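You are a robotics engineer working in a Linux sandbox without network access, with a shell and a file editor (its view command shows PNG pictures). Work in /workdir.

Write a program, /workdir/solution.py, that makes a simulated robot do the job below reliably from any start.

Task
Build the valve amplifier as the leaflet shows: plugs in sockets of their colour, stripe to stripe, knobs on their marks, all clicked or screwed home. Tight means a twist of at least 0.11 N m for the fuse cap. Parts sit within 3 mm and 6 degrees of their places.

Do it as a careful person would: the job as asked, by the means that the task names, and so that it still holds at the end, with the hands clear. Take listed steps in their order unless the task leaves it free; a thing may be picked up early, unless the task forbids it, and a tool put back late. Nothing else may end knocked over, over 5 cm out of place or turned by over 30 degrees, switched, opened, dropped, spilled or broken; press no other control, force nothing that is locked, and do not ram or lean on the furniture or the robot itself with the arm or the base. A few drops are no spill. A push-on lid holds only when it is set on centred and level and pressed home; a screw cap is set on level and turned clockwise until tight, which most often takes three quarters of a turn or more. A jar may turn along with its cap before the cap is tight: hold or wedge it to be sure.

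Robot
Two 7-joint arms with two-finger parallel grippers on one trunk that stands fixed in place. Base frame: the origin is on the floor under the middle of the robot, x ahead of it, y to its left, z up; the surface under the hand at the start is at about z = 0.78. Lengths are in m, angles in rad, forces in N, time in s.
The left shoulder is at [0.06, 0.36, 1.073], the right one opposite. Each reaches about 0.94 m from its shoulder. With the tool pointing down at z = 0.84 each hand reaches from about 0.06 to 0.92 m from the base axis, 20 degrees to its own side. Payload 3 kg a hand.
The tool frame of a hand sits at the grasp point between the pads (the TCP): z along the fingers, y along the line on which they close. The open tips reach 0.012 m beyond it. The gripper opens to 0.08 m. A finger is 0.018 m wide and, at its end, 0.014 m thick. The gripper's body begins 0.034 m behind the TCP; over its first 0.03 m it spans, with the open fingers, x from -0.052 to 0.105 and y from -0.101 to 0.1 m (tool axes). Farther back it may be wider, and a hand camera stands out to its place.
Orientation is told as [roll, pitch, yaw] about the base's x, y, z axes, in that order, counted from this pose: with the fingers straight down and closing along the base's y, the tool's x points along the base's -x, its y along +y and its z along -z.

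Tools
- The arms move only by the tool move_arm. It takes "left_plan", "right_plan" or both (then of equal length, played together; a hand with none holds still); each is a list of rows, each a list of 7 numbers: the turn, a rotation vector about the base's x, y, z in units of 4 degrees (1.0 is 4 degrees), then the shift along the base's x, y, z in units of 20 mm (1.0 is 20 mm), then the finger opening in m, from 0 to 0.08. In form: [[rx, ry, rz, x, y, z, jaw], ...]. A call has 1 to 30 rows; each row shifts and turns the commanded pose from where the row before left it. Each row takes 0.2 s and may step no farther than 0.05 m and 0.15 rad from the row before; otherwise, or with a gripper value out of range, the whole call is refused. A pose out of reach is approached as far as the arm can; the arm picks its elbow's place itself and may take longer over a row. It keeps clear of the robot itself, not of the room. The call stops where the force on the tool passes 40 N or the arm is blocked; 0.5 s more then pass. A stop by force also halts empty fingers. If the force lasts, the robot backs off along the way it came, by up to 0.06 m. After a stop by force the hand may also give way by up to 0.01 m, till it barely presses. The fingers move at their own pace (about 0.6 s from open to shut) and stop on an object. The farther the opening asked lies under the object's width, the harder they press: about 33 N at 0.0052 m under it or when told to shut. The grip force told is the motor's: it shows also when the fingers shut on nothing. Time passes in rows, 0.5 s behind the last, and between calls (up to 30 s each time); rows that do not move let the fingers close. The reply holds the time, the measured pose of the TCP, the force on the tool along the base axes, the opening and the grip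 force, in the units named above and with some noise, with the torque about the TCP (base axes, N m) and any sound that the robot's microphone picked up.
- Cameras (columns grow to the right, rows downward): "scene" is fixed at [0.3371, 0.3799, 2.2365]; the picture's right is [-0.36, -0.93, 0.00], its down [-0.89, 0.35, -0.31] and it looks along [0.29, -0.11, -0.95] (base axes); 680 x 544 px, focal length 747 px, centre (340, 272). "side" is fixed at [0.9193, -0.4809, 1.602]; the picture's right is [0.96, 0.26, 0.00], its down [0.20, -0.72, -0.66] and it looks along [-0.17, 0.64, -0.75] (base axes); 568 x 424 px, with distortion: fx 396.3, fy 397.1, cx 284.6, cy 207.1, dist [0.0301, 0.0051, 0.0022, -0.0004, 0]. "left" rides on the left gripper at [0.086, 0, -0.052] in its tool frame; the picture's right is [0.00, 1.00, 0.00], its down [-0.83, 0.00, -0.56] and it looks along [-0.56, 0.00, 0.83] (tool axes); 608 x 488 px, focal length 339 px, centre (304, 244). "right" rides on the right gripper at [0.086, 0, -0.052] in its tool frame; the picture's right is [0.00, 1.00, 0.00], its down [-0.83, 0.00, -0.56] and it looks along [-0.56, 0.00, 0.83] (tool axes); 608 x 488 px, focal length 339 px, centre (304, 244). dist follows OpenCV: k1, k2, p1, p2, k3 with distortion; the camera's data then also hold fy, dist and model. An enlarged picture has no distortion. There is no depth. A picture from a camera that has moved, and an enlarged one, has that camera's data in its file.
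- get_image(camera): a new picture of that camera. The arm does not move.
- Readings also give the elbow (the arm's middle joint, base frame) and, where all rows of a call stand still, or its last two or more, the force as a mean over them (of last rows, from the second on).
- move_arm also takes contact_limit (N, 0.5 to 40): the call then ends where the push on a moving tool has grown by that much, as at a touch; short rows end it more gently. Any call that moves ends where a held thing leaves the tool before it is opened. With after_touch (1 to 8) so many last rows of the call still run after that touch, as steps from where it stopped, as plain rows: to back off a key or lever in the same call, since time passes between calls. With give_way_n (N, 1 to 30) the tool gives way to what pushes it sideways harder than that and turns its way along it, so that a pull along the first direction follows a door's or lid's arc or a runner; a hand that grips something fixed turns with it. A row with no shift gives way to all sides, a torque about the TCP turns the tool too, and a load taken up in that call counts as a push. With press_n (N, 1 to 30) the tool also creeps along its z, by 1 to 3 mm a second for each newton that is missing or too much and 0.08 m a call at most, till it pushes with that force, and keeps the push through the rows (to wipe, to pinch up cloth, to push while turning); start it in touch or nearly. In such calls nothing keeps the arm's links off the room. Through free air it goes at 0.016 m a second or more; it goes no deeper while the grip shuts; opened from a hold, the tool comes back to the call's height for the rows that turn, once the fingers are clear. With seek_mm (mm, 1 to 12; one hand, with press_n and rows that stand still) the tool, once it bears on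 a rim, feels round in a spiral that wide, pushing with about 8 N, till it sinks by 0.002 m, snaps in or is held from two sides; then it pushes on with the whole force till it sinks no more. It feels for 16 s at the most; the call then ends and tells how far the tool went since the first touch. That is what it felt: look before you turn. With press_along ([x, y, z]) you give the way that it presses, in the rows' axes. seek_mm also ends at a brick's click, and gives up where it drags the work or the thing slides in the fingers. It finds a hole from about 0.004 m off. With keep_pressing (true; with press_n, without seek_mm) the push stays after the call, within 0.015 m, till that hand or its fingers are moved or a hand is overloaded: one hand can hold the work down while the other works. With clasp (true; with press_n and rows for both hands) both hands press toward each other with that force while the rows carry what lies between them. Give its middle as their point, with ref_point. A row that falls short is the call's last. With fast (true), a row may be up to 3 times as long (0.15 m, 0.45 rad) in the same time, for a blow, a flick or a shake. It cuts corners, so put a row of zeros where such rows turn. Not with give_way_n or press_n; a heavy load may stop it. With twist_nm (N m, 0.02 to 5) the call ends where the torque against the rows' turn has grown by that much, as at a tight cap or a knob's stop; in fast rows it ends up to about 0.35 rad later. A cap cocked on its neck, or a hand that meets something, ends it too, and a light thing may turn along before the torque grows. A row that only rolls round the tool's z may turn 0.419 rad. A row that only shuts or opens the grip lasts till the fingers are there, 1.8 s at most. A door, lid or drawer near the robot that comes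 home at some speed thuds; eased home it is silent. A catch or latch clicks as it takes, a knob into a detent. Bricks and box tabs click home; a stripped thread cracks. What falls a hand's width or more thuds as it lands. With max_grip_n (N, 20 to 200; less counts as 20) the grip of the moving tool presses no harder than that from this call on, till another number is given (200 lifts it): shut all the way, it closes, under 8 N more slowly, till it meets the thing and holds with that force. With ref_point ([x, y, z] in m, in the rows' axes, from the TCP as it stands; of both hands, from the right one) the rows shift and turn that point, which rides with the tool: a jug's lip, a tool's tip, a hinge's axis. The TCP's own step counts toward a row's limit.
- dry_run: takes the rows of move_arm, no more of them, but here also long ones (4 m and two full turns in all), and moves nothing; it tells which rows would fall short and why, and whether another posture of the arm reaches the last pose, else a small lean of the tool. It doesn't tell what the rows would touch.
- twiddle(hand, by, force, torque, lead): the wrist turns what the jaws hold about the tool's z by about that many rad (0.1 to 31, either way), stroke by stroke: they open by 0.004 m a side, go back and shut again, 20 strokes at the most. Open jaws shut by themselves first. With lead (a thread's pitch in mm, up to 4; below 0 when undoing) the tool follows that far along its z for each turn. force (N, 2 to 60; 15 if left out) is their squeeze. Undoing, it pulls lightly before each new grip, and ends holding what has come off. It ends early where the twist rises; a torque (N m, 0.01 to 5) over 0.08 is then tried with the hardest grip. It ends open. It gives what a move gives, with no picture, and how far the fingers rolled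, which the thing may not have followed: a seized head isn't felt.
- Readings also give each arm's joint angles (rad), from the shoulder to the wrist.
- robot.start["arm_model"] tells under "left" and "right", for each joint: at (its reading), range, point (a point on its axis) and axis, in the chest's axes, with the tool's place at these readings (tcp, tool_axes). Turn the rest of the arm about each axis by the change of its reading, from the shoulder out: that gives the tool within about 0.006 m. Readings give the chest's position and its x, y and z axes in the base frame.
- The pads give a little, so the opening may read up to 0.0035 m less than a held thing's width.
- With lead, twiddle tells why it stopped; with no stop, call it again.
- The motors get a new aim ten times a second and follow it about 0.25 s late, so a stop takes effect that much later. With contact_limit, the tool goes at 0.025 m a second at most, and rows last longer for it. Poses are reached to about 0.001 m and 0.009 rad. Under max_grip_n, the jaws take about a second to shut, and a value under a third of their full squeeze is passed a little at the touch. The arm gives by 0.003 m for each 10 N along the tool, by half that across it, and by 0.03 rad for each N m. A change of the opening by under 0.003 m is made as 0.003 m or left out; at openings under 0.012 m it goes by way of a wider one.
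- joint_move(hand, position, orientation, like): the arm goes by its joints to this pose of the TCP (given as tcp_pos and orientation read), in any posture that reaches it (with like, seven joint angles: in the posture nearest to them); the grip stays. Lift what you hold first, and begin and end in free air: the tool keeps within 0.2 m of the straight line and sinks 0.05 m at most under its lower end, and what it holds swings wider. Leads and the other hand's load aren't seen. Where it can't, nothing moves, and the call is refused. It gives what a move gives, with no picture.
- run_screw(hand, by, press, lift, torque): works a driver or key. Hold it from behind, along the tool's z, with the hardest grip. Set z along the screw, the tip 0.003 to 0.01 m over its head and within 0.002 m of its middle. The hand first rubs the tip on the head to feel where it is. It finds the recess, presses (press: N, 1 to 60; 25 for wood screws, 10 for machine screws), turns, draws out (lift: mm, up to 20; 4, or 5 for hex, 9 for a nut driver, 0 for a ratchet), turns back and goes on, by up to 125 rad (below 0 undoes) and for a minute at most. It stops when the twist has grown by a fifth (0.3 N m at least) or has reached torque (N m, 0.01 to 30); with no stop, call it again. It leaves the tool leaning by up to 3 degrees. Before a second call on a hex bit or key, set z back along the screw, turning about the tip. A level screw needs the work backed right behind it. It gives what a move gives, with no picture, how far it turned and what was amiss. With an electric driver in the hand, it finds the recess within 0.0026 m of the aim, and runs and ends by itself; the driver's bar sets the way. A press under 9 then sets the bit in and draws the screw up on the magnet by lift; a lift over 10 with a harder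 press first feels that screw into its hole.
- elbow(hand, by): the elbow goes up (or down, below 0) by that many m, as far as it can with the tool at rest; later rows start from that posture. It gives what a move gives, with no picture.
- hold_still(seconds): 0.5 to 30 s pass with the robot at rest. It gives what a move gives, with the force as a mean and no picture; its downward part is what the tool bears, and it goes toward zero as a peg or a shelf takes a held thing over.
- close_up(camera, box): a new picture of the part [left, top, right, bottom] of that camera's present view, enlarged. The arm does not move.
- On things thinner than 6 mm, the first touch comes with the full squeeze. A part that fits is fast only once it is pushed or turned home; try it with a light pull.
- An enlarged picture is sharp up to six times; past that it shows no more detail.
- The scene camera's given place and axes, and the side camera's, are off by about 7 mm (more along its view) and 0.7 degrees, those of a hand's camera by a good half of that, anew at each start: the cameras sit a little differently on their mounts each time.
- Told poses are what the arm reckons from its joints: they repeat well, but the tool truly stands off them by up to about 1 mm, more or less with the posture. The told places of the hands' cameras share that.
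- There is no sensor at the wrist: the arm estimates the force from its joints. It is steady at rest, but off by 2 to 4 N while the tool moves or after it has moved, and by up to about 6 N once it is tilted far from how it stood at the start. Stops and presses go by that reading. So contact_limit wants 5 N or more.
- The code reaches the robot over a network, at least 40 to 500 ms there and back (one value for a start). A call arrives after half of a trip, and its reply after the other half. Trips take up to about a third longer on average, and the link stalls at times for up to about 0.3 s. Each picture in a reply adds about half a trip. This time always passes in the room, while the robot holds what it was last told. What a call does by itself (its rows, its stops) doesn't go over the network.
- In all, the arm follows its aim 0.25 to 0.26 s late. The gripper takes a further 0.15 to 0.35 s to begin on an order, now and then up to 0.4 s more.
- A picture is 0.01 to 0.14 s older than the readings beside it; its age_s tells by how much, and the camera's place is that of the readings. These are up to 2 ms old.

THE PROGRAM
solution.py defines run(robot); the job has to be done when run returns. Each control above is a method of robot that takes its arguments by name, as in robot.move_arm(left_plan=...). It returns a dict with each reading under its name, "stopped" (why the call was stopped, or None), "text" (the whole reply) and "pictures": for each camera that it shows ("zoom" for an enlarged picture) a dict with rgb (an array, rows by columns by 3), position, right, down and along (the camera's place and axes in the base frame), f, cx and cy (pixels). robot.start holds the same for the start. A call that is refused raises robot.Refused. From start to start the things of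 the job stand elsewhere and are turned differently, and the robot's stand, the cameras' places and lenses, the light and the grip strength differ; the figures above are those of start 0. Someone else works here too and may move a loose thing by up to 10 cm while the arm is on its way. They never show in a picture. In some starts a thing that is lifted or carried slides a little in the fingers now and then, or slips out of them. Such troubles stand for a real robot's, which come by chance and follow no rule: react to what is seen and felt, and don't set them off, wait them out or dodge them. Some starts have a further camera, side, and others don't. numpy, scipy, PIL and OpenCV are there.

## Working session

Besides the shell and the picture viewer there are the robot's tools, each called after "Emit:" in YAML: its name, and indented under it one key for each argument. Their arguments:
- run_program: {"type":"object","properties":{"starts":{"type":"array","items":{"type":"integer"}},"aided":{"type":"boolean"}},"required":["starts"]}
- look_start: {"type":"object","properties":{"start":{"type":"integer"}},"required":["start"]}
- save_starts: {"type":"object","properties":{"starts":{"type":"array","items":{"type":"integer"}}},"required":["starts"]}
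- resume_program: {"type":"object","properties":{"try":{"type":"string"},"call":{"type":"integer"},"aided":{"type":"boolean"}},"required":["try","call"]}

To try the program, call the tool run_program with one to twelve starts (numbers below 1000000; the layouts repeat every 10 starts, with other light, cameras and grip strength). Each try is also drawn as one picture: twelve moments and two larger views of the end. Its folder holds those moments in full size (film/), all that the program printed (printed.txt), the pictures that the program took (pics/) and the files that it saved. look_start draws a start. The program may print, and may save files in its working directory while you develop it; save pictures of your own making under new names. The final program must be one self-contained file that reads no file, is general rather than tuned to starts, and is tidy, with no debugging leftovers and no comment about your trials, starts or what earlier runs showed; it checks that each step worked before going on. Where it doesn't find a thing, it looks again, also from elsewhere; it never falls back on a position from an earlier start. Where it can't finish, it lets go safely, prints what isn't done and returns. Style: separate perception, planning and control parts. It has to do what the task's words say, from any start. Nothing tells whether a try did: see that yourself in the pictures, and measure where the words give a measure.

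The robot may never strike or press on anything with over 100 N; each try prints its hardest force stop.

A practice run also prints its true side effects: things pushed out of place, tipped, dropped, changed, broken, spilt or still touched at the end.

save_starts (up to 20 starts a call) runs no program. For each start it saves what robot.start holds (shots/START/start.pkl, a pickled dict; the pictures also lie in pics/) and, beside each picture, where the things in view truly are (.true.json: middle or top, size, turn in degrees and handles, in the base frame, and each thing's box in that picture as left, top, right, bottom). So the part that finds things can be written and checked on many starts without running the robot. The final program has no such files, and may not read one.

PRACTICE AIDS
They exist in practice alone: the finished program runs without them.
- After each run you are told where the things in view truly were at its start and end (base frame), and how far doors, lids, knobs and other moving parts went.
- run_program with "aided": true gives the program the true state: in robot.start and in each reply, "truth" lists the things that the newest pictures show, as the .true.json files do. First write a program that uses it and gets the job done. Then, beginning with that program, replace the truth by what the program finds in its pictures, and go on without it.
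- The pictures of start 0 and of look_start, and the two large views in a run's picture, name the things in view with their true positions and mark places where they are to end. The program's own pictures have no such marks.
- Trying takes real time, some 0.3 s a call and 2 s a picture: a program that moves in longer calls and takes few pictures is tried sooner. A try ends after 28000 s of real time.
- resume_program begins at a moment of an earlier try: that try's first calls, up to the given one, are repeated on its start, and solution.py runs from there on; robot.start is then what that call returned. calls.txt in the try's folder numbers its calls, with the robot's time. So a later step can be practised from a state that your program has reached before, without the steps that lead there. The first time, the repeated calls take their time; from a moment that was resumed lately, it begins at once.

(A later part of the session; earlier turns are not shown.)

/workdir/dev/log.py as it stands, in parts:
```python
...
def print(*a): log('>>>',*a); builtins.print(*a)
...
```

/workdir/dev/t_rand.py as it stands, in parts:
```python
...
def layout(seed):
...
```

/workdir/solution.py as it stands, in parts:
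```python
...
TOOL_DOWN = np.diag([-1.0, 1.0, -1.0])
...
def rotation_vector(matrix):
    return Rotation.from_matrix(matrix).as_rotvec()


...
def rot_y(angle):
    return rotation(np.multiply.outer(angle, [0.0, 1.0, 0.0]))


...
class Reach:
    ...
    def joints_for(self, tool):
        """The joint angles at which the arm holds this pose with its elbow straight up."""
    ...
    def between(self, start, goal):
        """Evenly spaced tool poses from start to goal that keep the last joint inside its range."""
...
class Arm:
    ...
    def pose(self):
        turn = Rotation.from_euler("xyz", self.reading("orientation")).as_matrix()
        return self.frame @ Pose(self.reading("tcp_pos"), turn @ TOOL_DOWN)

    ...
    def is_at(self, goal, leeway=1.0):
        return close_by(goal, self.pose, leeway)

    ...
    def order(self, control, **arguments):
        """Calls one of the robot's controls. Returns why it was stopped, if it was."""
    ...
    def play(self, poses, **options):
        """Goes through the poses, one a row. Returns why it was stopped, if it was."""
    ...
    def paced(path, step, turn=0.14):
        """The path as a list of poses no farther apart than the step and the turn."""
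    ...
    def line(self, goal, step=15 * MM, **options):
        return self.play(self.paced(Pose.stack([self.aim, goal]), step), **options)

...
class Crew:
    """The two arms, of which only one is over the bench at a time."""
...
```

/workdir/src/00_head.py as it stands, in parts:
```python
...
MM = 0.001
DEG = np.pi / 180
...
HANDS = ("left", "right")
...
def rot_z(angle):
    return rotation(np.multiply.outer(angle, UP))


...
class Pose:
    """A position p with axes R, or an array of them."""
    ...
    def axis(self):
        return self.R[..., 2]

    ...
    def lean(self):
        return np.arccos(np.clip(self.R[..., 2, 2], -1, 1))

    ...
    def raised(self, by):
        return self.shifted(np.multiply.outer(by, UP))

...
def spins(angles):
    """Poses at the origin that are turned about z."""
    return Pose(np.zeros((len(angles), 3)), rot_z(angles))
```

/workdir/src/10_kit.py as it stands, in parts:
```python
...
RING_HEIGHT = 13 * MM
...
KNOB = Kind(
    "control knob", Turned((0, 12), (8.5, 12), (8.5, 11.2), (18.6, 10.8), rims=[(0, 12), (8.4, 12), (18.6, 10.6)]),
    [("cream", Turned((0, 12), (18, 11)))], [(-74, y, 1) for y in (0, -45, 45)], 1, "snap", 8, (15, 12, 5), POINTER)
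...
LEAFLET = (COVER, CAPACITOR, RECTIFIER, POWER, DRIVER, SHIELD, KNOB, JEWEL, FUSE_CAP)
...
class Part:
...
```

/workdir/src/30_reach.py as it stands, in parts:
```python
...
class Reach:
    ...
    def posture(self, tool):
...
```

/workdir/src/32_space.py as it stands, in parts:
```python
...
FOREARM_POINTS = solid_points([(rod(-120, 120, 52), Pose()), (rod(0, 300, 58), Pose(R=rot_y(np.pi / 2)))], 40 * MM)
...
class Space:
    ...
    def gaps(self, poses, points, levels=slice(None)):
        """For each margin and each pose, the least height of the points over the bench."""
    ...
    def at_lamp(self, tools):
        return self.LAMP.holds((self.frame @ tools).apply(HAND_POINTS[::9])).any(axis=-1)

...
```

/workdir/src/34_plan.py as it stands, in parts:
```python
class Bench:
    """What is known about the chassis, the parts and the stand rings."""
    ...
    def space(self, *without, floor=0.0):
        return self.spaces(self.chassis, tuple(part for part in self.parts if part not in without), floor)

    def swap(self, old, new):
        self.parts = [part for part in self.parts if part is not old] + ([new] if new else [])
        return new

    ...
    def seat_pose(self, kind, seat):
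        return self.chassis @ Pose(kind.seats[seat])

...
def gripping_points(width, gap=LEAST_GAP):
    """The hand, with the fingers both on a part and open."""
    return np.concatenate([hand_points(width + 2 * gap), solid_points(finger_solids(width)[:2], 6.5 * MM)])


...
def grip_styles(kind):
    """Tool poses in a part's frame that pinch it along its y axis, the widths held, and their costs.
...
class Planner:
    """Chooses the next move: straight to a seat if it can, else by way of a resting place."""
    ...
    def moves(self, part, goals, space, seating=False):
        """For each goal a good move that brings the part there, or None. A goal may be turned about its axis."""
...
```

```bash
cd /workdir && cat src/44_fitter.py; cat dev/t_drop.py dev/t_plan.py dev/log.py; head -20 /tmp/r0.txt
```

```text
class Fitter:
    """Carries out one move: takes the part, brings it over and sets it down or builds it in."""

    PUSHES = (30, 33, 36)   # forces in newtons for the tries at a push fit
    GIVE = 0.3 * MM         # how far the arm yields to a newton
    TIGHT = 0.15            # the twist in newton metres that the fuse cap is given
    PITCH = 1.5             # of its thread, in millimetres

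    def __init__(self, move, crew, planner, lookout):
        self.move, self.kind, self.planner, self.lookout, self.bench = move, move.part.kind, planner, lookout, planner.bench
        self.arm = crew.call(move.hand, self.bench.space())
        self.grip = move.grip

    def run(self):
        self.reach_down()
        if self.move.width:
            self.take()
            self.carry()
        else:
            self.push_along()

    def carry(self):
        try:
            self.bring()
            if self.move.seat is None:
                self.set_down(self.move.goal)
            else:
                self.build_in()
        except Setback:
            if self.holding:
                self.put_back()
            raise

    @property
    def holding(self):
        return self.arm.jaw == 0 and 0.6 * self.move.width < self.arm.width < self.move.width + 3 * MM

    @property
    def held(self):
        part = self.move.part
        return Part(self.kind, self.arm.pose @ self.grip.inverse(), mark_seen=part.mark_seen * part.standing)

    @property
    def height(self):
        return self.held.pose.p[2] - self.move.goal.p[2]

    def require(self, condition, failure):
        if not condition:
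            raise Setback(f"the {self.kind.name} {failure}")

    def verify(self, part, failure):
        seen = self.lookout.verify(self.arm, part)
        if seen is not part:
            self.bench.swap(part, seen or replace(part, doubt=DISTURBED))
            raise (Doubt if seen else Setback)(f"the {self.kind.name} {failure}")

    def hover(self):
        tool, space = self.move.part.pose @ self.grip, self.bench.space()
        self.arm.jaw = self.move.width and self.planner.opening(self.bench.space(self.move.part), self.move.width, tool)
        if not self.arm.is_at(self.arm.over(space, tool)):
            self.arm.travel(space, self.arm.over(space, tool))

    def reach_down(self):
        arm, tool = self.arm, self.move.part.pose @ self.grip
        self.hover()
        self.verify(self.move.part, "has moved")
        self.hover()
        if abs(arm.width - arm.jaw) > 3 * MM:
            arm.set_jaw(arm.jaw)
        self.require(not arm.lower(tool, [(arm.aim.p[2] - tool.p[2]) * 0.6, 0]), "could not be reached")

    def unsettle(self, part, gap):
        """Notes that what lies near a part may have rolled."""
        for other in self.bench.neighbours(part, gap):
            if not other.standing:
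                self.bench.swap(other, replace(other, doubt=DISTURBED))

    def push_along(self):
        arm, part, way = self.arm, self.move.part, self.move.goal.p - self.move.part.pose.p
        jammed = arm.line(arm.aim.shifted(way), 2 * MM, contact_limit=10)
        arm.line(arm.aim.shifted(-PUSH_GAP * unit(way)), 3 * MM)
        self.unsettle(self.bench.swap(part, replace(self.held, doubt=DISTURBED)), 40 * MM)
        arm.line(arm.over(self.bench.space(), arm.aim), 8 * MM)
        self.require(not jammed, "jammed when it was pushed")

    def take(self):
        self.arm.set_jaw(0)
        self.require(self.holding, "was not gripped")
        self.bench.swap(self.move.part, None)
        self.unsettle(self.move.part, 20 * MM)
        self.arm.load = self.kind, self.grip

    def bring(self):
        space = self.bench.space()
        self.arm.travel(space, self.arm.over(space, self.move.goal @ self.grip))

    def align(self, goal):
        """Sees how the part sits in the fingers and holds it straight over the goal, if the hand has room for that."""
        arm, space = self.arm, self.bench.space()
        self.require(self.holding, "slipped out")
        arm.retake_aim()
        held = measure_held(self.held, arm.picture(self.held.middle, self.kind.size + 12 * MM))
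        self.grip = held.pose.inverse() @ arm.pose
        arm.load = self.kind, self.grip
        tool = goal @ self.grip
        if not close_by(tool, goal @ self.move.grip) and not self.planner.has_room(space, self.move.width, tool):
            return False
        if not arm.is_at(arm.over(space, tool)):
            arm.line(arm.over(space, tool), 8 * MM)
        return True

    def put_back(self):
        space = self.bench.space()
        self.arm.travel(space, self.arm.over(space, self.move.part.pose @ self.move.grip))
        self.set_down(self.move.part.pose)

    def set_down(self, goal):
        straight = self.align(goal)
        tool = goal @ self.grip
        if not straight:
            tool = tool.turned(rotation_vector(goal.R @ self.move.grip.R @ tool.R.T), goal.p)
        self.arm.lower(tool, [13 * MM, -12 * MM], limit=7)
        self.let_go(replace(self.held, doubt=SIGHTED if self.held.standing else DISTURBED))

    def let_go(self, part):
        """Opens the fingers and rises. A hand that is drawn aside as they open still clings to the part and tries again."""
        arm = self.arm
        arm.line(arm.pose, 5 * MM)
        opening = self.planner.opening(self.bench.space(), self.move.width, arm.pose)
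        arm.set_jaw(opening)
        for _ in range(3):
            if not arm.is_at(arm.aim):
                arm.set_jaw(self.move.width + 2 * MM)
                arm.set_jaw(opening)
        arm.load = None
        self.bench.swap(None, part)
        arm.line(arm.over(self.bench.space(), arm.aim), 8 * MM)

    def build_in(self):
        self.enter()
        if self.kind.fastening == "snap":
            self.require(any(self.push_home(force) for force in self.PUSHES), "did not click home")
        elif self.kind.fastening == "screw":
            self.screw_home()
        part = replace(self.move.part, pose=self.move.goal, seat=self.move.seat)
        self.let_go(part)
        self.verify(part, "does not sit right")

    def enter(self):
        """Lowers the part into or onto its counterpart, trying round about if it comes to bear on the rim."""
        arm, lead_in = self.arm, self.kind.lead_in
        entered = 3 * MM if self.kind.fastening == "rest" else lead_in - 3 * MM
        for offset in [*np.zeros((2, 3)), *heading(np.arange(5) * 144 * DEG) * 2 * MM]:
            self.require(self.align(self.move.goal), "has turned in the fingers")
            arm.heard = ""
            arm.lower((self.move.goal @ self.grip).shifted(offset), [lead_in + 10 * MM, lead_in + 3 * MM, -12 * MM], limit=10)
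            self.require(self.holding, "slipped out")
            if self.height < entered or "snap" in arm.heard:
                return
            arm.line(arm.over(self.bench.space(), arm.aim), 8 * MM)
        self.require(False, "does not go in")

    def push_home(self, force):
        """Pushes till the part clicks or the force is reached. Where no click was heard, a light pull tells if it is fast."""
        arm = self.arm
        for _ in range(12):
            depth = np.clip((force - arm.force[2]) * self.GIVE, 2.5 * MM, 8 * MM)
            aside = np.clip(0.5 * self.GIVE * arm.force, -1 * MM, 1 * MM) * [1, 1, 0]
            if "snap" in arm.heard or arm.force[2] > force or arm.line(arm.aim.shifted(aside - depth * UP), 3 * MM):
                break
        if "snap" in arm.heard:
            return True
        arm.line(arm.pose, 5 * MM)
        before = self.height
        arm.line(arm.aim.raised(3.5 * MM))
        return self.height < min(before + 1.2 * MM, 3 * MM)

    def screw_home(self):
        """Turns the cap in strokes short enough for the hand to clear its neighbours, till it is tight twice running."""
        arm, tight, turned = self.arm, 0, 0.0
        start, stroke = self.planner.stroke(arm.hand, self.bench.space(), self.kind, self.move.goal @ self.grip)
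        top = arm.pose.p[2]
        while tight < 2:
            self.require(turned < 35, "does not come tight")
            sunk = min(turned / (2 * np.pi) * self.PITCH, 4.5) * MM
            arm.line(Pose([*start.p[:2], top - sunk], start.R))
            stopped = arm.order(arm.robot.twiddle, hand=arm.hand, by=stroke, force=15, torque=self.TIGHT, lead=self.PITCH)
            arm.aim, arm.jaw = arm.pose, arm.width
            tight, turned = tight + 1 if stopped and "torque asked" in stopped else 0, turned + stroke


from top import *
def pk(q): return (q.kind.name,q.pose.p,q.pose.R,q.score,q.doubt,q.seat,q.mark_seen)
def states(st):
    f='/tmp/states%d.pkl'%st
    if os.path.exists(f): return pickle.load(open(f,'rb'))
    b=mkbench(st); P=Planner(b,reaches); out=[]
    for kind in LEAFLET:
        while b.free_seats(kind):
            m=P.next_move(kind)
            if not m: print('FAIL',st,kind.name); break
            pts=np.concatenate([hand_points(m.width)[::3],load_points(m.part.kind,m.grip)])
            if m.width:
                path=route(reaches[m.hand],b.space(m.part),m.part.pose@m.grip,m.goal@m.grip,pts,True)
                rows=Pose.stack(Arm.paced(path,40*MM))@m.grip.inverse()
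                out.append(([pk(q) for q in b.parts if q is not m.part],m.part.kind.name,rows.p,rows.R))
            b.swap(m.part,replace(m.part,pose=m.goal,seat=m.seat))
    pickle.dump(out,open(f,'wb')); return out
def settle(sp,kind,xy,yaw,rnd):
    pts=skin(kind.shape,3*MM)-kind.middle
    long=kind.plug or kind is SHIELD
    lean0=np.pi/2 if kind.plug else rnd.choice([0,np.pi/2,np.pi],p=[.45,.4,.15])
    def rest(x):
        leans=lean0+(np.arange(-40,41,2)*DEG if long and lean0==np.pi/2 else np.zeros(1))
        P=Pose(np.tile([x[0],x[1],0.],(len(leans),1)),rot_z(x[2])@rot_y(leans)); W=P.apply(pts)
        z=(sp.heights.ravel()[sp._cells(W)]-W[...,2]).max(axis=1); k=z.argmin(); return z[k],Pose([x[0],x[1],z[k]],P.R[k])
    def descend(x):
        z,_=rest(x)
        for i in range(260):
            y=x+rnd.normal(size=3)*[.002,.002,.05]*rnd.choice([1,2,5]); w,_=rest(y)
            if w<z-2e-4: x,z=y,w
        return x
    x=descend(np.array([*xy,yaw]))
    if lean0==np.pi/2 and kind is not COVER:
        d=heading(x[2]+rnd.choice([-1,1])*np.pi/2)*.002; z,_=rest(x)
        for i in range(int(rnd.exponential(20))):
            if rest(x+d)[0]>z+5e-4: break
            x=x+d; z,_=rest(x)
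        x=descend(x)
    z,P=rest(x); return z,sp.frame.inverse()@P@Pose(-kind.middle)
def case(seed):
    rnd=np.random.default_rng(seed); st=seed%10; S=states(st)
    while True:
        parts,name,p,R=S[rnd.integers(len(S))]; kind=KINDS[name]; b=mkbench(st); b.parts=[mkpart(t) for t in parts]; sp=b.space()
        k=rnd.integers(len(p)); q=sp.frame@Pose(p[k],R[k]); yaw=bearing(q.axis)+rnd.normal()*.4 if q.lean>.5 else rnd.uniform(0,7)
        z,pose=settle(sp,kind,q.apply(kind.middle)[:2]+rnd.normal(size=2)*.02,yaw,rnd)
        part=Part(kind,pose,.6,mark_seen=1)
        if z<.033 and sp.from_edge(part.middle)>-.01: b.swap(None,part); return b,part
def solve(b,part):
    P=Planner(b,reaches); o=[]; kind=part.kind
    loose=b.loose; b.loose=lambda *k:[part] if k==(kind,) else loose(*k)
    for i in range(14):
        m=P.next_move(kind)
        if not m: return False,o
        o.append(desc(m)); new=b.swap(m.part,replace(m.part,pose=m.goal if m.width else m.goal.shifted(-PUSH_GAP*unit(m.goal.p-m.part.pose.p)),seat=m.seat))
        if m.part is part:
            part=new
            if m.width and part.standing: return True,o
    return False,o+['LOOP']
if __name__=='__main__':
    for seed in eval(sys.argv[1]):
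        b,part=case(seed); t=time.time(); l=b.chassis.inverse()@part.pose; ok,o=solve(b,part)
        print(seed,'ok' if ok else 'FAIL',part.kind.name[:9],(l.apply(part.kind.middle)/MM).round(),'lean %d az %d'%(l.lean/DEG,bearing(l.axis)/DEG),'%.0fs'%(time.time()-t),*o,flush=True)
from lib import *
KINDS[RING.name]=RING
B=pickle.load(open('/workdir/dev/benches.pkl','rb'))
s=pickle.load(open('/workdir/shots/0/start.pkl','rb')); reaches={h:Reach(s['arm_model'][h],s['chest position']) for h in HANDS}
def mkbench(st):
    ch,parts=B[st]; b=Bench(Pose(*ch)); b.parts=[Part(KINDS[n],Pose(p,R),sc,mark_seen=1) for n,p,R,sc in parts]; return b
def desc(m): return '%s%s%s(%d/%d,%.1f)'%(m.part.kind.name[:3],m.hand[0].upper(),'>PUSH' if not m.width else '>UNDO' if m.part.seat is not None else '>ring' if m.ring else '>mat' if m.seat is None else m.seat,180-(m.part.pose@m.grip).lean/DEG+.5,180-(m.goal@m.grip).lean/DEG+.5,m.cost)
def sim(b,verbose=True):
    P=Planner(b,reaches); o=[]; t=time.time(); ok=True
    for kind in LEAFLET:
        for i in range(16):
            if not b.free_seats(kind): break
            m=P.next_move(kind)
            if m is None: o.append('FAIL '+kind.name+str([q.middle.round(3) for q in b.loose(kind)])); ok=False; break
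            o.append(desc(m)); os.environ.get('V') and print(o[-1],'%.0f'%(time.time()-t),end=' ',flush=True)
            if kind is FUSE_CAP and m.seat is not None: o.append('stroke %.0f'%(P.stroke(m.hand,b.space(m.part),kind,m.goal@m.grip)[1]/DEG))
            b.swap(m.part,replace(m.part,pose=m.goal,seat=m.seat))
        else: o.append('LOOP'); ok=False
    if verbose: print('%.0fs'%(time.time()-t),*o,flush=True)
    return ok,o
if __name__=='__main__':
    for st in [int(a) for a in sys.argv[1:]] or STARTS[:10]:
        print(st,end=' '); sim(mkbench(st))


# ---------------- dev logging ----------------
import pickle, time, traceback, builtins
np.set_printoptions(precision=4, suppress=True, linewidth=200)
_T0=time.time(); _LOG=open('log.txt','w'); _S=dict(truth=None,calls=0,t=0,n=0,seen={})
def log(*a): builtins.print('%4d %5.0f c%d'%(time.time()-_T0,_S['t'],_S['calls']),*a,file=_LOG,flush=True)
def print(*a): log('>>>',*a); builtins.print(*a)
def dumpv(v): return dict(png=cv2.imencode('.jpg',v.rgb,[cv2.IMWRITE_JPEG_QUALITY,98,cv2.IMWRITE_JPEG_SAMPLING_FACTOR,cv2.IMWRITE_JPEG_SAMPLING_FACTOR_444])[1],position=v.camera.p,right=v.camera.R[:,0],down=v.camera.R[:,1],along=v.camera.R[:,2],f=v.focal,cx=v.centre[0]+.5,cy=v.centre[1]+.5,tool=None if v.tool is None else (v.tool.p,v.tool.R),opening=v.opening,white=v.white)
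def dumpp(q): return q and (q.kind.name,q.pose.p,q.pose.R,q.score,q.doubt,q.seat,q.mark_seen)
def rec(what,views,*parts):
    b=_S.get('bench'); _S['n']+=1
    pickle.dump(dict(n=_S['n'],what=what,views=[dumpv(v) for v in views],parts=[dumpp(q) for q in parts],truth=_S['truth'],call=_S['calls'],chassis=(b.chassis.p,b.chassis.R),bench=[dumpp(q) for q in b.parts]),h:=open('rec%02d.pkl'%(_S['n']//25),'ab')); h.close(); return '#%d'%_S['n']
def err(q):
    T=[t for t in _S['truth'] or [] if t['name']==q.kind.name and np.linalg.norm(q.middle-t['centre'])<.025]
    if not T: return ''
    t=min(T,key=lambda t:np.linalg.norm(q.middle-t['centre']))
    return 'ERR %s lean %.0f/%d%s'%(((q.middle-t['centre'])/MM).round(1),q.pose.lean/DEG,t['tilt'],' yaw %.1f'%(wrap(q.kind.symmetry*(q.pose.yaw-(t['yaw']+90)*DEG))/q.kind.symmetry/DEG) if q.kind.symmetry and q.standing else '')
def pd(q): return 'None' if not q else '%s %s s%.2f%s %s'%(q.kind.name,q.middle.round(3),q.score,' M %.2f'%q.mark_seen if q.marked else '',err(q))
_TR=open('trace.pkl','wb')
class Spy:
    def __init__(s,r): s.r=r; s.start=r.start; s.Refused=r.Refused; pickle.dump(('start',{},{k:v for k,v in r.start.items() if k!='pictures'}),_TR)
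    def __getattr__(s,n):
        def f(**k):
            try: o=getattr(s.r,n)(**k)
            except s.Refused as e: log('   REFUSED',n,str(e)[:200]); raise
            _S['calls']+=1; _S['t']=o.get('time_s',_S['t'])
            pickle.dump((n,k,dict({a:b for a,b in o.items() if a not in('pictures','truth')},real=time.time()-_T0)),_TR); _TR.flush()
            if n in('get_image','close_up'): _S['truth']=o.get('truth')
            h=[l[:200] for l in o['text'].splitlines() if not l.startswith(('left_','right_','chest','time_s','stops so','stopped')) and 'joints allow' not in l] if n not in('get_image','close_up') else []
            st=o['stopped'] or ''
            if 'changed by as much' in st: st=''
            if h or st: log('   !',n,*h,st[:150])
            return o
        return f
def wrapf(owner,name,after):
    g=globals(); f=g[name] if owner is None else getattr(owner,name)
    def w(*a,**k):
        t=time.time(); r=f(*a,**k); _S['dt']=time.time()-t; after(r,*a,**k); return r
    g.__setitem__(name,w) if owner is None else setattr(owner,name,w)
wrapf(Bench,'__init__',lambda r,s,*a:_S.update(bench=s))
wrapf(Lookout,'calibrate',lambda r,s,h:log('calib',h,(s.crew.arms[h].mount_error/MM).round(1),s.bench.chassis.p,'%.4f'%s.bench.chassis.yaw,s.crew.arms[h].white.round(2)))
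wrapf(None,'find_parts',lambda r,v,*a,**k:log('search',(rec('deck',[],*r) if k['on_deck'] else rec('survey',v,*r)),len(v),len(r),'%.0fs'%_S['dt']))
wrapf(Lookout,'survey',lambda r,s,*a,**k:log('surveyed: missing',[k.name for k in LEAFLET if s.bench.missing(k)],'rings',len(s.bench.loose(RING))))
wrapf(None,'measure',lambda r,q,v,*a,**k:_S.update(m=(v,q,r)))
def _ex(r,s,q,*a,**k):
    v,q0,f=_S.pop('m',([],q,None)); log('examine',rec('examine',v,q,f),len(v),'OK' if r else 'REJECT','from s%.2f'%q.score,pd(f))
wrapf(Lookout,'examine',_ex)
wrapf(None,'fit_part',lambda r,*a,**k:_S.update(f=r,f0=_S.get('f')))
def _cf(r,v,q,sp):
    f=Part(q.kind,*fit_outline(q.kind,q.pose,[v],freedom(1*MM,.3*MM,.005,.02),sp)); f=rechecked(replace(f,mark_seen=q.mark_seen),v,sp)
    log('  confirm' if q.seat is None else '  SEATED',rec('confirm',[v],q,f),r,'d%.1f/%.1f'%(np.linalg.norm(q.middle-f.middle)/MM,(q.pose.inverse()@f.pose).yaw/DEG),'s%.2f'%f.score,'M'*int(f.marked),q.kind.name,err(q))
wrapf(None,'confirms',_cf)
wrapf(None,'measure_held',lambda r,q,v,*a:log('  held',rec('held',[v],q,r),'s%.2f/%.2f'%(_S['f0'].score,_S['f'].score),'d',((r.pose.p-q.pose.p)/MM).round(1),(rotation_vector(r.pose.R@q.pose.R.T)/DEG).round(1),'M' if r.marked else '',err(r),'prior',err(q)))
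wrapf(Planner,'next_move',lambda m,s,k:log('plan %.0fs'%_S['dt'],m and '%s %s %s -> %s tilt %d/%d cost %.1f grip %s'%(m.part.kind.name,m.part.middle.round(3),m.hand,'PUSH %s'%((m.goal.p-m.part.pose.p)/MM).round() if not m.width else 'UNDO' if m.part.seat is not None else 'ring' if m.ring else 'mat' if m.seat is None else m.seat,180.5-(m.part.pose@m.grip).lean/DEG,180.5-(m.goal@m.grip).lean/DEG,m.cost,(m.grip.p/MM).round())))
wrapf(Arm,'lower',lambda r,s,g,*a,**k:log('  lower',r,((s.pose.p-g.p)/MM).round(1),(rotation_vector(s.pose.R@g.R.T)/DEG).round(1),s.force,s.width))
wrapf(Fitter,'take',lambda r,s:log('  taken',s.arm.width,s.move.width,s.arm.reading('grasp_force')))
wrapf(Fitter,'push_home',lambda r,s,f:log('  push',r,'h%.1f'%(s.height/MM),s.arm.force))
_run=run
def run(robot):
    try: _run(Spy(robot))
    except BaseException: log(traceback.format_exc()); builtins.print(traceback.format_exc()[-500:])
    log('end')
Builder.TRIES=6
_ds=Builder.do_step
Builder.do_step=lambda s,k:(_ds(s,k),log('== step',k.name,s.bench.free_seats(k),'MB',__import__('resource').getrusage(0).ru_maxrss//1000))[0]
traL0(20/20,1.7) 5 traL>mat(36/36,8.5) 9 traL2(10/10,0.8) 11 traL>UNDO(10/10,1.3) 21 traL>mat(25/25,6.3) 22 traL0(5/5,1.5) 24 traL1(15/15,0.9) 25 capL1(11/10,0.2) 25 driL>mat(20/20,1.6) 28 recL0(1/0,0.0) 69 powL>ring(40/50,1.7) 72 powL0(0/0,0.0) 72 powL>ring(20/70,3.3) 73 powL2(0/0,0.0) 74 powL>ring(28/70,5.1) 75 powL1(0/0,0.0) 75 powL>ring(40/50,2.0) 75 powL3(0/0,0.0) 75 driL>ring(30/60,2.2) 77 driL1(0/0,0.0) 77 driL>ring(41/50,2.3) 78 driL0(0/0,0.0) 78 valL0(0/0,0.8) 81 valR>mat(25/25,2.2) 85 valL1(0/0,0.6) 85 Traceback (most recent call last):
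  File "/workdir/dev/t_rand.py", line 26, in <module>
    b=layout(seed); t=time.time(); ok,o=sim(b,False)
                                        ~~~^^^^^^^^^
  File "/workdir/dev/t_plan.py", line 13, in sim
    m=P.next_move(kind)
  File "/workdir/src/34_plan.py", line 307, in next_move
    return self.move_for(waiting) or self.move_for([part for part in parts if part not in waiting])
                                     ~~~~~~~~~~~~~^^^^^^^^^^^^^^^^^^^^^^^^^^^^^^^^^^^^^^^^^^^^^^^^^
  File "/workdir/src/34_plan.py", line 298, in move_for
    if move := self.make_way(part, plan, undoing):
               ~~~~~~~~~~~~~^^^^^^^^^^^^^^^^^^^^^
  File "/workdir/src/34_plan.py", line 279, in make_way
    move = move_without([])
  File "/workdir/src/34_plan.py", line 276, in move_without
    return plan(part, self.bench.space(part, *others))
  File "/workdir/src/34_plan.py", line 267, in dislodge
    return first(push(turns[k], legs[k]) for k in itertools.islice(options, 30)
                 if self.advance(replace(part, pose=part.pose.shifted(ways[k])), space))
  File "/workdir/src/34_plan.py", line 60, in first
```

```bash
cd /workdir/dev && cat > /tmp/q.py <<'E'
import sys; sys.path.insert(0,'/workdir/dev')
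from t_rand import *
for s in (4,9):
    b=layout(s); print(s,b.chassis.p)
# which chassis places allow every seat (with all earlier parts built)?
for x in (.634,.684,.734,.784,.834):
  for y in (-.11,-.06,.04,.14,.24,.29,.34):
    ch=Pose([x,y,.834]); b=Bench(ch); P=Planner(b,reaches); bad=[]; t=time.time()
    for kind in LEAFLET:
        for seat in range(len(kind.seats)):
            ms=[]
            for yaw in (0,90,180,270):
                q=Part(kind,Pose([x-.1,y-.25 if y>.1 else y+.25,.788+RING_HEIGHT*kind.plug],rot_z(yaw*DEG)),.6,mark_seen=1)
                m=P.moves(q,[b.seat_pose(kind,seat)],b.space(),seating=True)[0]
                if m: break
            if not m: bad.append((kind.name[:4],seat))
            b.swap(None,Part(kind,b.seat_pose(kind,seat),seat=seat))
    print(x,y,bad,'%.0f'%(time.time()-t),flush=True)
E
ulimit -v 1700000; OMP_NUM_THREADS=1 timeout 550 python /tmp/q.py
```

```text
4 [0.784 0.29  0.834]
9 [0.784 0.34  0.834]
0.634 -0.11 [] 5
0.634 -0.06 [] 4
0.634 0.04 [] 3
0.634 0.14 [] 4
0.634 0.24 [] 4
0.634 0.29 [] 4
0.634 0.34 [] 4
0.684 -0.11 [] 5
0.684 -0.06 [] 4
0.684 0.04 [] 3
0.684 0.14 [] 4
0.684 0.24 [] 4
0.684 0.29 [] 4
0.684 0.34 [('cont', 0)] 5
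0.734 -0.11 [] 5
0.734 -0.06 [] 4
0.734 0.04 [] 4
0.734 0.14 [] 4
0.734 0.24 [] 4
0.734 0.29 [] 4
0.734 0.34 [('cont', 0)] 5
0.784 -0.11 [] 6
0.784 -0.06 [] 5
0.784 0.04 [] 6
0.784 0.14 [] 5
0.784 0.24 [] 4
0.784 0.29 [('cont', 0)] 5
0.784 0.34 [('cont', 0)] 5
0.834 -0.11 [] 7
0.834 -0.06 [] 7
0.834 0.04 [('tran', 1)] 8
0.834 0.14 [('fuse', 0)] 6
0.834 0.24 [('cont', 0)] 6
0.834 0.29 [('cont', 0)] 5
0.834 0.34 [('cont', 0)] 5
```

```bash
cd /workdir/dev && cat > /tmp/q.py <<'E'
import sys; sys.path.insert(0,'/workdir/dev')
from t_rand import *
for x,y in ((.734,.29),(.784,.29),(.734,.34)):
    ch=Pose([x,y,.834]); b=Bench(ch); P=Planner(b,reaches)
    for kind in LEAFLET[:6]:
        for seat in range(len(kind.seats)): b.swap(None,Part(kind,b.seat_pose(kind,seat),seat=seat))
    sp=b.space(); styles,widths,costs=grip_styles(KNOB); ok=np.isfinite(costs[1])
    turns=np.arange(0,360,10)*DEG
    print(x,y)
    rows=[]
    for k in np.flatnonzero(ok):
        tools=b.seat_pose(KNOB,0)@spins(turns)@styles[k]
        room=sp.room(tools,gripping_points(widths[k]))
        for j in np.flatnonzero(room>0):
            t=tools[j:j+1]
            rows.append((round(turns[j]/DEG),round(180-t.lean[0]/DEG),round(room[j],2),(styles[k].p/MM).round(),t.R[0][:,0].round(2),t.axis[0].round(2),[(round(reaches[h].posture(t).ease[0],2),round(reaches[h].posture(t.raised(.08)).ease[0],2),round(reaches[h].posture(t).roll[0],2),round(sp.gaps(reaches[h].posture(t).forearm, FOREARM_POINTS, slice(-1, None))[0][0],3)) for h in HANDS],bool(sp.at_lamp(t.raised(.08))[0])))
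    seen=set()
    for r in rows:
        if r[:2] not in seen: print(*[str(a).replace('np.float64','') for a in r]); seen.add(r[:2])
print(reaches['left'].roll_range)
E
ulimit -v 1700000; OMP_NUM_THREADS=1 timeout 550 python /tmp/q.py | cut -c1-200 | awk 'NR<=70'
```

```text
0.734 0.29
0 65 0.9 [-3.  0. 23.] [-0.42  0.   -0.91] [ 0.91  0.   -0.42] [((-1.24), (-1.17), (-3.24), (0.175)), ((0.15), (0.46), (1.85), (0.058))] False
10 65 0.05 [-8.  0. 23.] [-0.42 -0.07 -0.91] [ 0.89  0.16 -0.42] [((-0.74), (-0.61), (-3.38), (0.167)), ((0.03), (0.4), (1.95), (0.067))] False
350 65 0.05 [-8.  0. 23.] [-0.42  0.07 -0.91] [ 0.89 -0.16 -0.42] [((-1.4), (-1.37), (-3.09), (0.186)), ((-0.38), (-0.07), (1.76), (0.052))] False
0 60 0.9 [-3.  0. 24.] [-0.5   0.   -0.87] [ 0.87  0.   -0.5 ] [((-1.21), (-1.11), (-3.27), (0.186)), ((0.12), (0.4), (1.75), (0.066))] False
0 55 0.8 [-3.  0. 24.] [-0.57  0.   -0.82] [ 0.82  0.   -0.57] [((-1.16), (-1.0), (-3.3), (0.195)), ((0.08), (0.33), (1.63), (0.076))] False
0 50 0.8 [-3.  0. 25.] [-0.64  0.   -0.77] [ 0.77  0.   -0.64] [((-1.07), (-0.79), (-3.36), (0.2)), ((0.01), (0.22), (1.5), (0.083))] False
0 45 0.5 [-2.  0. 25.] [-0.71  0.   -0.71] [ 0.71  0.   -0.71] [((-0.9), (-53.39), (-3.48), (0.158)), ((-0.08), (0.09), (1.36), (0.093))] False
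0 40 0.05 [-4.  0. 25.] [-0.77  0.   -0.64] [ 0.64  0.   -0.77] [((-38.06), (-76.9), (-3.43), (0.144)), ((-0.19), (-0.05), (1.25), (0.107))] False
180 40 0.05 [ 4.  0. 25.] [ 0.77 -0.    0.64] [ 0.64 -0.   -0.77] [((-38.06), (-76.9), (-0.29), (0.144)), ((-0.19), (-0.05), (-1.89), (0.107))] False
180 45 0.5 [ 2.  0. 25.] [ 0.71 -0.    0.71] [ 0.71 -0.   -0.71] [((-0.9), (-53.39), (-0.34), (0.158)), ((-0.08), (0.09), (-1.78), (0.093))] False
180 50 0.8 [ 3.  0. 25.] [ 0.64 -0.    0.77] [ 0.77 -0.   -0.64] [((-1.07), (-0.79), (-0.22), (0.2)), ((0.01), (0.22), (-1.64), (0.083))] False
180 55 0.8 [ 3.  0. 24.] [ 0.57 -0.    0.82] [ 0.82 -0.   -0.57] [((-1.16), (-1.0), (-0.16), (0.195)), ((0.08), (0.33), (-1.51), (0.076))] False
180 60 0.9 [ 3.  0. 24.] [ 0.5  -0.    0.87] [ 0.87 -0.   -0.5 ] [((-1.21), (-1.11), (-0.13), (0.186)), ((0.12), (0.4), (-1.4), (0.066))] False
180 65 0.9 [ 3.  0. 23.] [ 0.42 -0.    0.91] [ 0.91 -0.   -0.42] [((-1.24), (-1.17), (-0.1), (0.175)), ((0.15), (0.46), (-1.29), (0.058))] False
170 65 0.05 [ 8.  0. 23.] [ 0.42 -0.07  0.91] [ 0.89 -0.16 -0.42] [((-1.4), (-1.37), (0.05), (0.186)), ((-0.38), (-0.07), (-1.38), (0.052))] False
190 65 0.05 [ 8.  0. 23.] [0.42 0.07 0.91] [ 0.89  0.16 -0.42] [((-0.74), (-0.61), (-0.24), (0.167)), ((0.58), (0.93), (-1.19), (0.067))] False
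180 70 0.9 [ 3.  0. 23.] [ 0.34 -0.    0.94] [ 0.94 -0.   -0.34] [((-1.26), (-1.21), (-0.08), (0.17)), ((0.15), (0.49), (-1.2), (0.049))] False
170 70 0.05 [ 8.  0. 23.] [ 0.34 -0.06  0.94] [ 0.93 -0.16 -0.34] [((-1.41), (-1.39), (0.04), (0.174)), ((-0.39), (-0.05), (-1.31), (0.039))] False
190 70 0.05 [ 8.  0. 23.] [0.34 0.06 0.94] [ 0.93  0.16 -0.34] [((-0.79), (-0.69), (-0.2), (0.157)), ((0.6), (0.89), (-1.07), (0.06))] False
0.784 0.29
0 65 0.9 [-3.  0. 23.] [-0.42  0.   -0.91] [ 0.91  0.   -0.42] [((-1.24), (-1.17), (-3.26), (0.174)), ((-0.74), (-0.36), (1.68), (0.044))] False
10 65 0.05 [-8.  0. 23.] [-0.42 -0.07 -0.91] [ 0.89  0.16 -0.42] [((-0.72), (-0.57), (-3.42), (0.162)), ((-0.19), (0.1), (1.62), (0.039))] False
350 65 0.05 [-8.  0. 23.] [-0.42  0.07 -0.91] [ 0.89 -0.16 -0.42] [((-1.36), (-1.32), (-3.07), (0.186)), ((-1.32), (-0.98), (1.74), (0.05))] False
0 60 0.9 [-3.  0. 24.] [-0.5   0.   -0.87] [ 0.87  0.   -0.5 ] [((-1.2), (-1.09), (-3.29), (0.185)), ((-0.78), (-0.44), (1.58), (0.054))] False
0 55 0.8 [-3.  0. 24.] [-0.57  0.   -0.82] [ 0.82  0.   -0.57] [((-1.13), (-0.93), (-3.34), (0.192)), ((-0.85), (-0.56), (1.48), (0.064))] False
0 50 0.8 [-3.  0. 25.] [-0.64  0.   -0.77] [ 0.77  0.   -0.64] [((-0.99), (-21.59), (-3.43), (0.195)), ((-0.95), (-0.71), (1.38), (0.075))] False
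0 45 0.5 [-2.  0. 25.] [-0.71  0.   -0.71] [ 0.71  0.   -0.71] [((-4.51), (-72.85), (-3.57), (0.171)), ((-1.09), (-0.89), (1.29), (0.089))] False
0 40 0.05 [-4.  0. 25.] [-0.77  0.   -0.64] [ 0.64  0.   -0.77] [((-71.46), (-78.67), (-3.65), (0.154)), ((-1.23), (-1.07), (1.2), (0.105))] False
180 40 0.05 [ 4.  0. 25.] [ 0.77 -0.    0.64] [ 0.64 -0.   -0.77] [((-71.46), (-78.67), (-0.51), (0.154)), ((-1.23), (-1.07), (-1.94), (0.105))] False
180 45 0.5 [ 2.  0. 25.] [ 0.71 -0.    0.71] [ 0.71 -0.   -0.71] [((-4.51), (-72.85), (-0.43), (0.171)), ((-1.09), (-0.89), (-1.86), (0.089))] False
180 50 0.8 [ 3.  0. 25.] [ 0.64 -0.    0.77] [ 0.77 -0.   -0.64] [((-0.99), (-21.59), (-0.29), (0.195)), ((-0.95), (-0.71), (-1.76), (0.075))] False
180 55 0.8 [ 3.  0. 24.] [ 0.57 -0.    0.82] [ 0.82 -0.   -0.57] [((-1.13), (-0.93), (-0.2), (0.192)), ((-0.85), (-0.56), (-1.66), (0.064))] False
180 60 0.9 [ 3.  0. 24.] [ 0.5  -0.    0.87] [ 0.87 -0.   -0.5 ] [((-1.2), (-1.09), (-0.15), (0.185)), ((-0.78), (-0.44), (-1.56), (0.054))] False
180 65 0.9 [ 3.  0. 23.] [ 0.42 -0.    0.91] [ 0.91 -0.   -0.42] [((-1.24), (-1.17), (-0.11), (0.174)), ((-0.74), (-0.36), (-1.46), (0.044))] False
170 65 0.05 [ 8.  0. 23.] [ 0.42 -0.07  0.91] [ 0.89 -0.16 -0.42] [((-1.36), (-1.32), (0.07), (0.186)), ((-1.32), (-0.98), (-1.4), (0.05))] False
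190 65 0.05 [ 8.  0. 23.] [0.42 0.07 0.91] [ 0.89  0.16 -0.42] [((-0.72), (-0.57), (-0.28), (0.162)), ((-0.19), (0.1), (-1.52), (0.039))] False
180 70 0.9 [ 3.  0. 23.] [ 0.34 -0.    0.94] [ 0.94 -0.   -0.34] [((-1.27), (-1.22), (-0.09), (0.169)), ((-0.72), (-0.31), (-1.36), (0.035))] False
170 70 0.05 [ 8.  0. 23.] [ 0.34 -0.06  0.94] [ 0.93 -0.16 -0.34] [((-1.38), (-1.35), (0.06), (0.173)), ((-1.32), (-0.94), (-1.33), (0.037))] False
190 70 0.05 [ 8.  0. 23.] [0.34 0.06 0.94] [ 0.93  0.16 -0.34] [((-0.78), (-0.68), (-0.23), (0.152)), ((-0.17), (0.14), (-1.38), (0.034))] False
0.734 0.34
0 65 0.9 [-3.  0. 23.] [-0.42  0.   -0.91] [ 0.91  0.   -0.42] [((-1.47), (-1.46), (-3.17), (0.183)), ((-1.08), (-0.73), (1.71), (0.047))] False
10 65 0.05 [-8.  0. 23.] [-0.42 -0.07 -0.91] [ 0.89  0.16 -0.42] [((-0.98), (-0.87), (-3.31), (0.175)), ((-0.45), (-0.08), (1.65), (0.042))] False
350 65 0.05 [-8.  0. 23.] [-0.42  0.07 -0.91] [ 0.89 -0.16 -0.42] [((-1.16), (-1.09), (-3.02), (0.181)), ((-1.77), (-1.45), (1.76), (0.052))] False
0 60 0.9 [-3.  0. 24.] [-0.5   0.   -0.87] [ 0.87  0.   -0.5 ] [((-1.47), (-1.44), (-3.18), (0.196)), ((-1.12), (-0.81), (1.62), (0.057))] False
0 55 0.8 [-3.  0. 24.] [-0.57  0.   -0.82] [ 0.82  0.   -0.57] [((-1.45), (-1.4), (-3.19), (0.207)), ((-1.19), (-0.91), (1.53), (0.067))] False
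0 50 0.8 [-3.  0. 25.] [-0.64  0.   -0.77] [ 0.77  0.   -0.64] [((-1.43), (-1.33), (-3.21), (0.198)), ((-1.28), (-1.05), (1.44), (0.079))] False
0 45 0.5 [-2.  0. 25.] [-0.71  0.   -0.71] [ 0.71  0.   -0.71] [((-1.37), (-69.58), (-3.24), (0.182)), ((-1.41), (-1.22), (1.35), (0.093))] False
0 40 0.05 [-4.  0. 25.] [-0.77  0.   -0.64] [ 0.64  0.   -0.77] [((-55.94), (-95.09), (-3.22), (0.147)), ((-1.53), (-1.39), (1.28), (0.108))] False
180 40 0.05 [ 4.  0. 25.] [ 0.77 -0.    0.64] [ 0.64 -0.   -0.77] [((-55.94), (-95.09), (-0.08), (0.147)), ((-1.53), (-1.39), (-1.87), (0.108))] False
180 45 0.5 [ 2.  0. 25.] [ 0.71 -0.    0.71] [ 0.71 -0.   -0.71] [((-1.37), (-69.58), (-0.1), (0.182)), ((-1.41), (-1.22), (-1.79), (0.093))] False
180 50 0.8 [ 3.  0. 25.] [ 0.64 -0.    0.77] [ 0.77 -0.   -0.64] [((-1.43), (-1.33), (-0.06), (0.198)), ((-1.28), (-1.05), (-1.7), (0.079))] False
180 55 0.8 [ 3.  0. 24.] [ 0.57 -0.    0.82] [ 0.82 -0.   -0.57] [((-1.45), (-1.4), (-0.05), (0.207)), ((-1.19), (-0.91), (-1.61), (0.067))] False
180 60 0.9 [ 3.  0. 24.] [ 0.5  -0.    0.87] [ 0.87 -0.   -0.5 ] [((-1.47), (-1.44), (-0.04), (0.196)), ((-1.12), (-0.81), (-1.52), (0.057))] False
180 65 0.9 [ 3.  0. 23.] [ 0.42 -0.    0.91] [ 0.91 -0.   -0.42] [((-1.47), (-1.46), (-0.03), (0.183)), ((-1.08), (-0.73), (-1.44), (0.047))] False
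170 65 0.05 [ 8.  0. 23.] [ 0.42 -0.07  0.91] [ 0.89 -0.16 -0.42] [((-1.16), (-1.09), (0.12), (0.181)), ((-1.77), (-1.45), (-1.38), (0.052))] False
190 65 0.05 [ 8.  0. 23.] [0.42 0.07 0.91] [ 0.89  0.16 -0.42] [((-0.98), (-0.87), (-0.17), (0.175)), ((-0.45), (-0.08), (-1.49), (0.042))] False
180 70 0.9 [ 3.  0. 23.] [ 0.34 -0.    0.94] [ 0.94 -0.   -0.34] [((-1.48), (-1.47), (-0.02), (0.177)), ((-1.08), (-0.68), (-1.35), (0.036))] False
170 70 0.05 [ 8.  0. 23.] [ 0.34 -0.06  0.94] [ 0.93 -0.16 -0.34] [((-1.19), (-1.13), (0.1), (0.168)), ((-1.78), (-1.42), (-1.32), (0.039))] False
190 70 0.05 [ 8.  0. 23.] [0.34 0.06 0.94] [ 0.93  0.16 -0.34] [((-1.01), (-0.93), (-0.14), (0.163)), ((-0.43), (-0.05), (-1.37), (0.034))] False
[-3.64774, 2.07694]
```

```bash
cd /workdir && python - <<'E'
import pickle,numpy as np
s=pickle.load(open('shots/0/start.pkl','rb'))
for h in ('left','right'): print(h,np.round(s['arm_model'][h]['range'],2).tolist())
E
cat > /tmp/exp.py <<'E'


def run(robot):
    np.set_printoptions(precision=2, suppress=True, linewidth=200)
    crew=Crew(robot); arm=crew.arms['left']
    crew.arms['right'].line(crew.arms['right'].home,30*MM)
    def reset(p):
        j=arm.reach.joints_for(p)
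        arm.aim=p
        arm.order(robot.joint_move,hand='left',position=p.p.tolist(),orientation=Rotation.from_matrix(p.R@TOOL_DOWN).as_euler('xyz').tolist(),like=j.tolist())
    arm.line(Pose([.6,.4,1.05],TOOL_DOWN),30*MM)
    for x,y,tilt,y0 in [(.66,.24,55,.24),(.66,.29,55,.29),(.66,.34,55,.34),(.66,.39,55,.39),(.71,.29,55,.29),(.71,.34,50,.34),(.71,.29,55,.0),(.71,.29,55,.65),(.66,.34,60,0),(.66,.34,60,.65),(.66,.34,45,0),(.66,.19,55,.19)]:
        up=Pose([.6,y0,1.0],rot_z(np.pi)@TOOL_DOWN)
        arm.play(arm.paced(arm.reach.between(arm.aim,up),40*MM)); reset(up)
        goal=Pose([x,y,.97],rot_y(-tilt*DEG)@up.R); t=arm.reply['time_s']
        st=arm.line(goal,40*MM)
        print(x,y,tilt,y0,'go',st,arm.is_at(goal),arm.joints,'%.1fs'%(arm.reply['time_s']-t),(arm.pose.p-goal.p)/MM,arm.force)
        st=arm.line(goal.raised(-.03),4*MM,contact_limit=10)
        print('      low',st,arm.joints,(arm.pose.p-goal.raised(-.03).p)/MM,rotation_vector(arm.pose.R@goal.R.T)/DEG,arm.force)
        arm.line(goal,10*MM); st=arm.line(up,40*MM)
        print('      back',st,arm.is_at(up),arm.joints)
E
cat src/*.py /tmp/exp.py > solution.py
```

```text
left [[-2.86, 2.86], [-1.73, 1.73], [-2.86, 2.86], [0.1, 3.04], [-2.86, 2.86], [-0.58, 3.12], [-3.65, 2.08]]
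right [[-2.86, 2.86], [-1.73, 1.73], [-2.86, 2.86], [0.1, 3.04], [-2.86, 2.86], [-0.58, 3.12], [-3.65, 2.08]]
```

Emit:
run_program:
  starts: [3]
  aided: true

```text
start 3: the program ran to its end; ended at 195 s after 74 calls; force stops 0; side effects: none; picture: runs/026_start3/film.png
truly, at the start (base frame, m): transformer cover middle [0.868, -0.193, 0.814], turned 154.0 degrees; transformer cover middle [0.887, -0.358, 0.814], turned 69.0 degrees; transformer cover middle [0.847, 0.32, 0.814], turned -85.0 degrees; valve shield middle [0.732, -0.21, 0.816], turned -90.0 degrees; valve shield middle [0.897, -0.286, 0.816], turned -88.0 degrees; power valve middle [0.548, 0.211, 0.803], turned -77.0 degrees; power valve middle [0.803, 0.579, 0.795], turned -119.0 degrees; power valve middle [0.699, 0.518, 0.8], turned 155.0 degrees; power valve middle [0.54, 0.446, 0.802], turned 111.0 degrees; rectifier valve middle [0.752, 0.285, 0.842], turned -72.0 degrees; driver valve middle [0.566, 0.336, 0.803], turned -180.0 degrees; driver valve middle [0.642, 0.454, 0.803], turned -12.0 degrees; capacitor can middle [0.677, 0.285, 0.831], turned -66.0 degrees; capacitor can middle [0.82, 0.391, 0.804], turned 43.0 degrees; control knob middle [0.645, -0.169, 0.797], turned 57.0 degrees; control knob middle [0.657, -0.262, 0.797], turned -130.0 degrees
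truly, at the end (base frame, m): transformer cover middle [0.868, -0.193, 0.814], turned 154.0 degrees; transformer cover middle [0.887, -0.358, 0.814], turned 69.0 degrees; transformer cover middle [0.847, 0.32, 0.814], turned -85.0 degrees; valve shield middle [0.732, -0.21, 0.816], turned -90.0 degrees; valve shield middle [0.897, -0.286, 0.816], turned -88.0 degrees; power valve middle [0.548, 0.211, 0.803], turned -77.0 degrees; power valve middle [0.803, 0.579, 0.795], turned -119.0 degrees; power valve middle [0.699, 0.518, 0.8], turned 155.0 degrees; power valve middle [0.54, 0.446, 0.802], turned 111.0 degrees; rectifier valve middle [0.752, 0.285, 0.842], turned -72.0 degrees; driver valve middle [0.566, 0.336, 0.803], turned -180.0 degrees; driver valve middle [0.642, 0.454, 0.803], turned -12.0 degrees; capacitor can middle [0.677, 0.285, 0.831], turned -66.0 degrees; capacitor can middle [0.82, 0.391, 0.804], turned 43.0 degrees; control knob middle [0.645, -0.169, 0.797], turned 57.0 degrees; control knob middle [0.657, -0.262, 0.797], turned -130.0 degrees
-2.4  0. ]
      low None [-1.44  0.94  1.31  2.26 -2.48  0.51 -1.49] [ 0.3  0.3 -0.5] [ 0.07  0.11 -0.11] [ 2.  -1.6  1.5]
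      back None True [-1.46  0.69  1.55  2.13 -0.77  1.14 -2.66]
0.71 0.29 55 0.29 go None True [ 0.9   0.59 -0.94  2.28 -0.43 -0.55 -2.35] 2.4s [-0.1  1.   1.3] [1.6 0.8 1.3]
      low None [ 0.53  0.52 -0.43  2.29  0.01 -0.57 -2.9 ] [ 0.4 -0.1  0.5] [ 0.16 -0.    0.14] [ 1.3 -2.9  0.3]
      back None True [ 0.48  0.07 -0.35  2.18  0.03  0.89 -3.03]
0.71 0.34 50 0.34 go None True [ 0.18  0.36 -0.16  2.31 -0.04 -0.4  -3.04] 2.4s [ 0.2 -0.3 -0.4] [ 0.7 -2.9  1.4]
      low None [ 0.18  0.44 -0.16  2.3  -0.05 -0.46 -3.02] [-0.3  0.4 -0.2] [-0.11  0.1  -0.04] [ 1.1 -0.2 -0.1]
      back None True [ 0.15  0.06 -0.11  2.19  0.    0.89 -3.11]
0.71 0.29 55 0.0 go None True [ 0.95  0.64 -1.01  2.27 -0.51 -0.57 -2.24] 3.7s [ 0.1 -0.5 -0.5] [ 1.8 -1.8  0.6]
      low None [ 0.54  0.52 -0.45  2.29 -0.01 -0.57 -2.88] [ 0.5 -0.3 -0.2] [ 0.1  -0.   -0.07] [ 2.1 -0.2  1.2]
      back None True [ 1.2   0.46 -0.71  1.74  0.34  1.06 -2.76]
0.71 0.29 55 0.65 go None True [ 0.21  0.41 -0.02  2.3   0.31 -0.53 -3.29] 2.9s [-0.2  0.7 -0.6] [ 1.7 -1.6 -0.2]
      low None [ 0.54  0.52 -0.44  2.29 -0.01 -0.57 -2.88] [ 0.6 -0.4  0.6] [-0.07  0.17 -0.  ] [ 0.4 -2.5 -0.3]
      back None True [-1.26  0.38  0.84  1.9  -0.33  1.01 -3.42]
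0.66 0.34 60 0 go None True [-0.81  0.27  0.82  2.21 -2.85  0.31 -0.45] 4.1s [0.6 0.4 0.8] [ 0.9 -2.3 -1.7]
      low None [-0.84  0.35  0.84  2.22 -2.86  0.39 -0.5 ] [0.2 0.4 0.1] [ 0.    0.07 -0.02] [ 1.7 -2.9  0.3]
      back None True [-0.16  0.54  0.89  1.73 -0.47  1.1  -2.27]
0.66 0.34 60 0.65 go None True [-1.43  0.97  1.42  2.33 -2.53  0.66 -1.41] 4.6s [ 0.1 -0.2 -0.1] [ 0.9 -1.1 -1. ]
      low None [-1.38  1.01  1.35  2.32 -2.62  0.68 -1.37] [ 0.1 -0.4 -0.8] [-0.2   0.18  0.03] [ 1.3 -2.7  1.7]
      back None True [-1.63  0.81  1.39  1.86 -0.85  1.23 -3.11]
0.66 0.34 45 0 go None True [ 0.72  0.33 -0.86  2.4  -0.74 -0.38 -2.34] 2.9s [0.6 1.1 0.3] [ 0.6 -0.9 -0.1]
      low None [ 0.73  0.44 -0.86  2.4  -0.68 -0.47 -2.34] [ 0.1 -0.2  0.4] [-0.   -0.03 -0.03] [1.  0.7 0.8]
      back None True [ 0.55  0.37  0.04  1.75 -0.02  1.02 -2.53]
0.66 0.19 55 0.19 go None True [ 0.58  0.26 -0.35  2.1  -2.34  0.2  -0.58] 2.6s [0.5 0.2 0. ] [-0.8 -2.7  1. ]
      low None [ 0.55  0.32 -0.3   2.1  -2.43  0.25 -0.48] [ 0.2  0.5 -0.2] [ 0.23 -0.    0.24] [ 1.8 -1.5  0.4]
      back None True [ 0.36  0.13 -0.05  2.1   0.01  0.91 -2.85]
```

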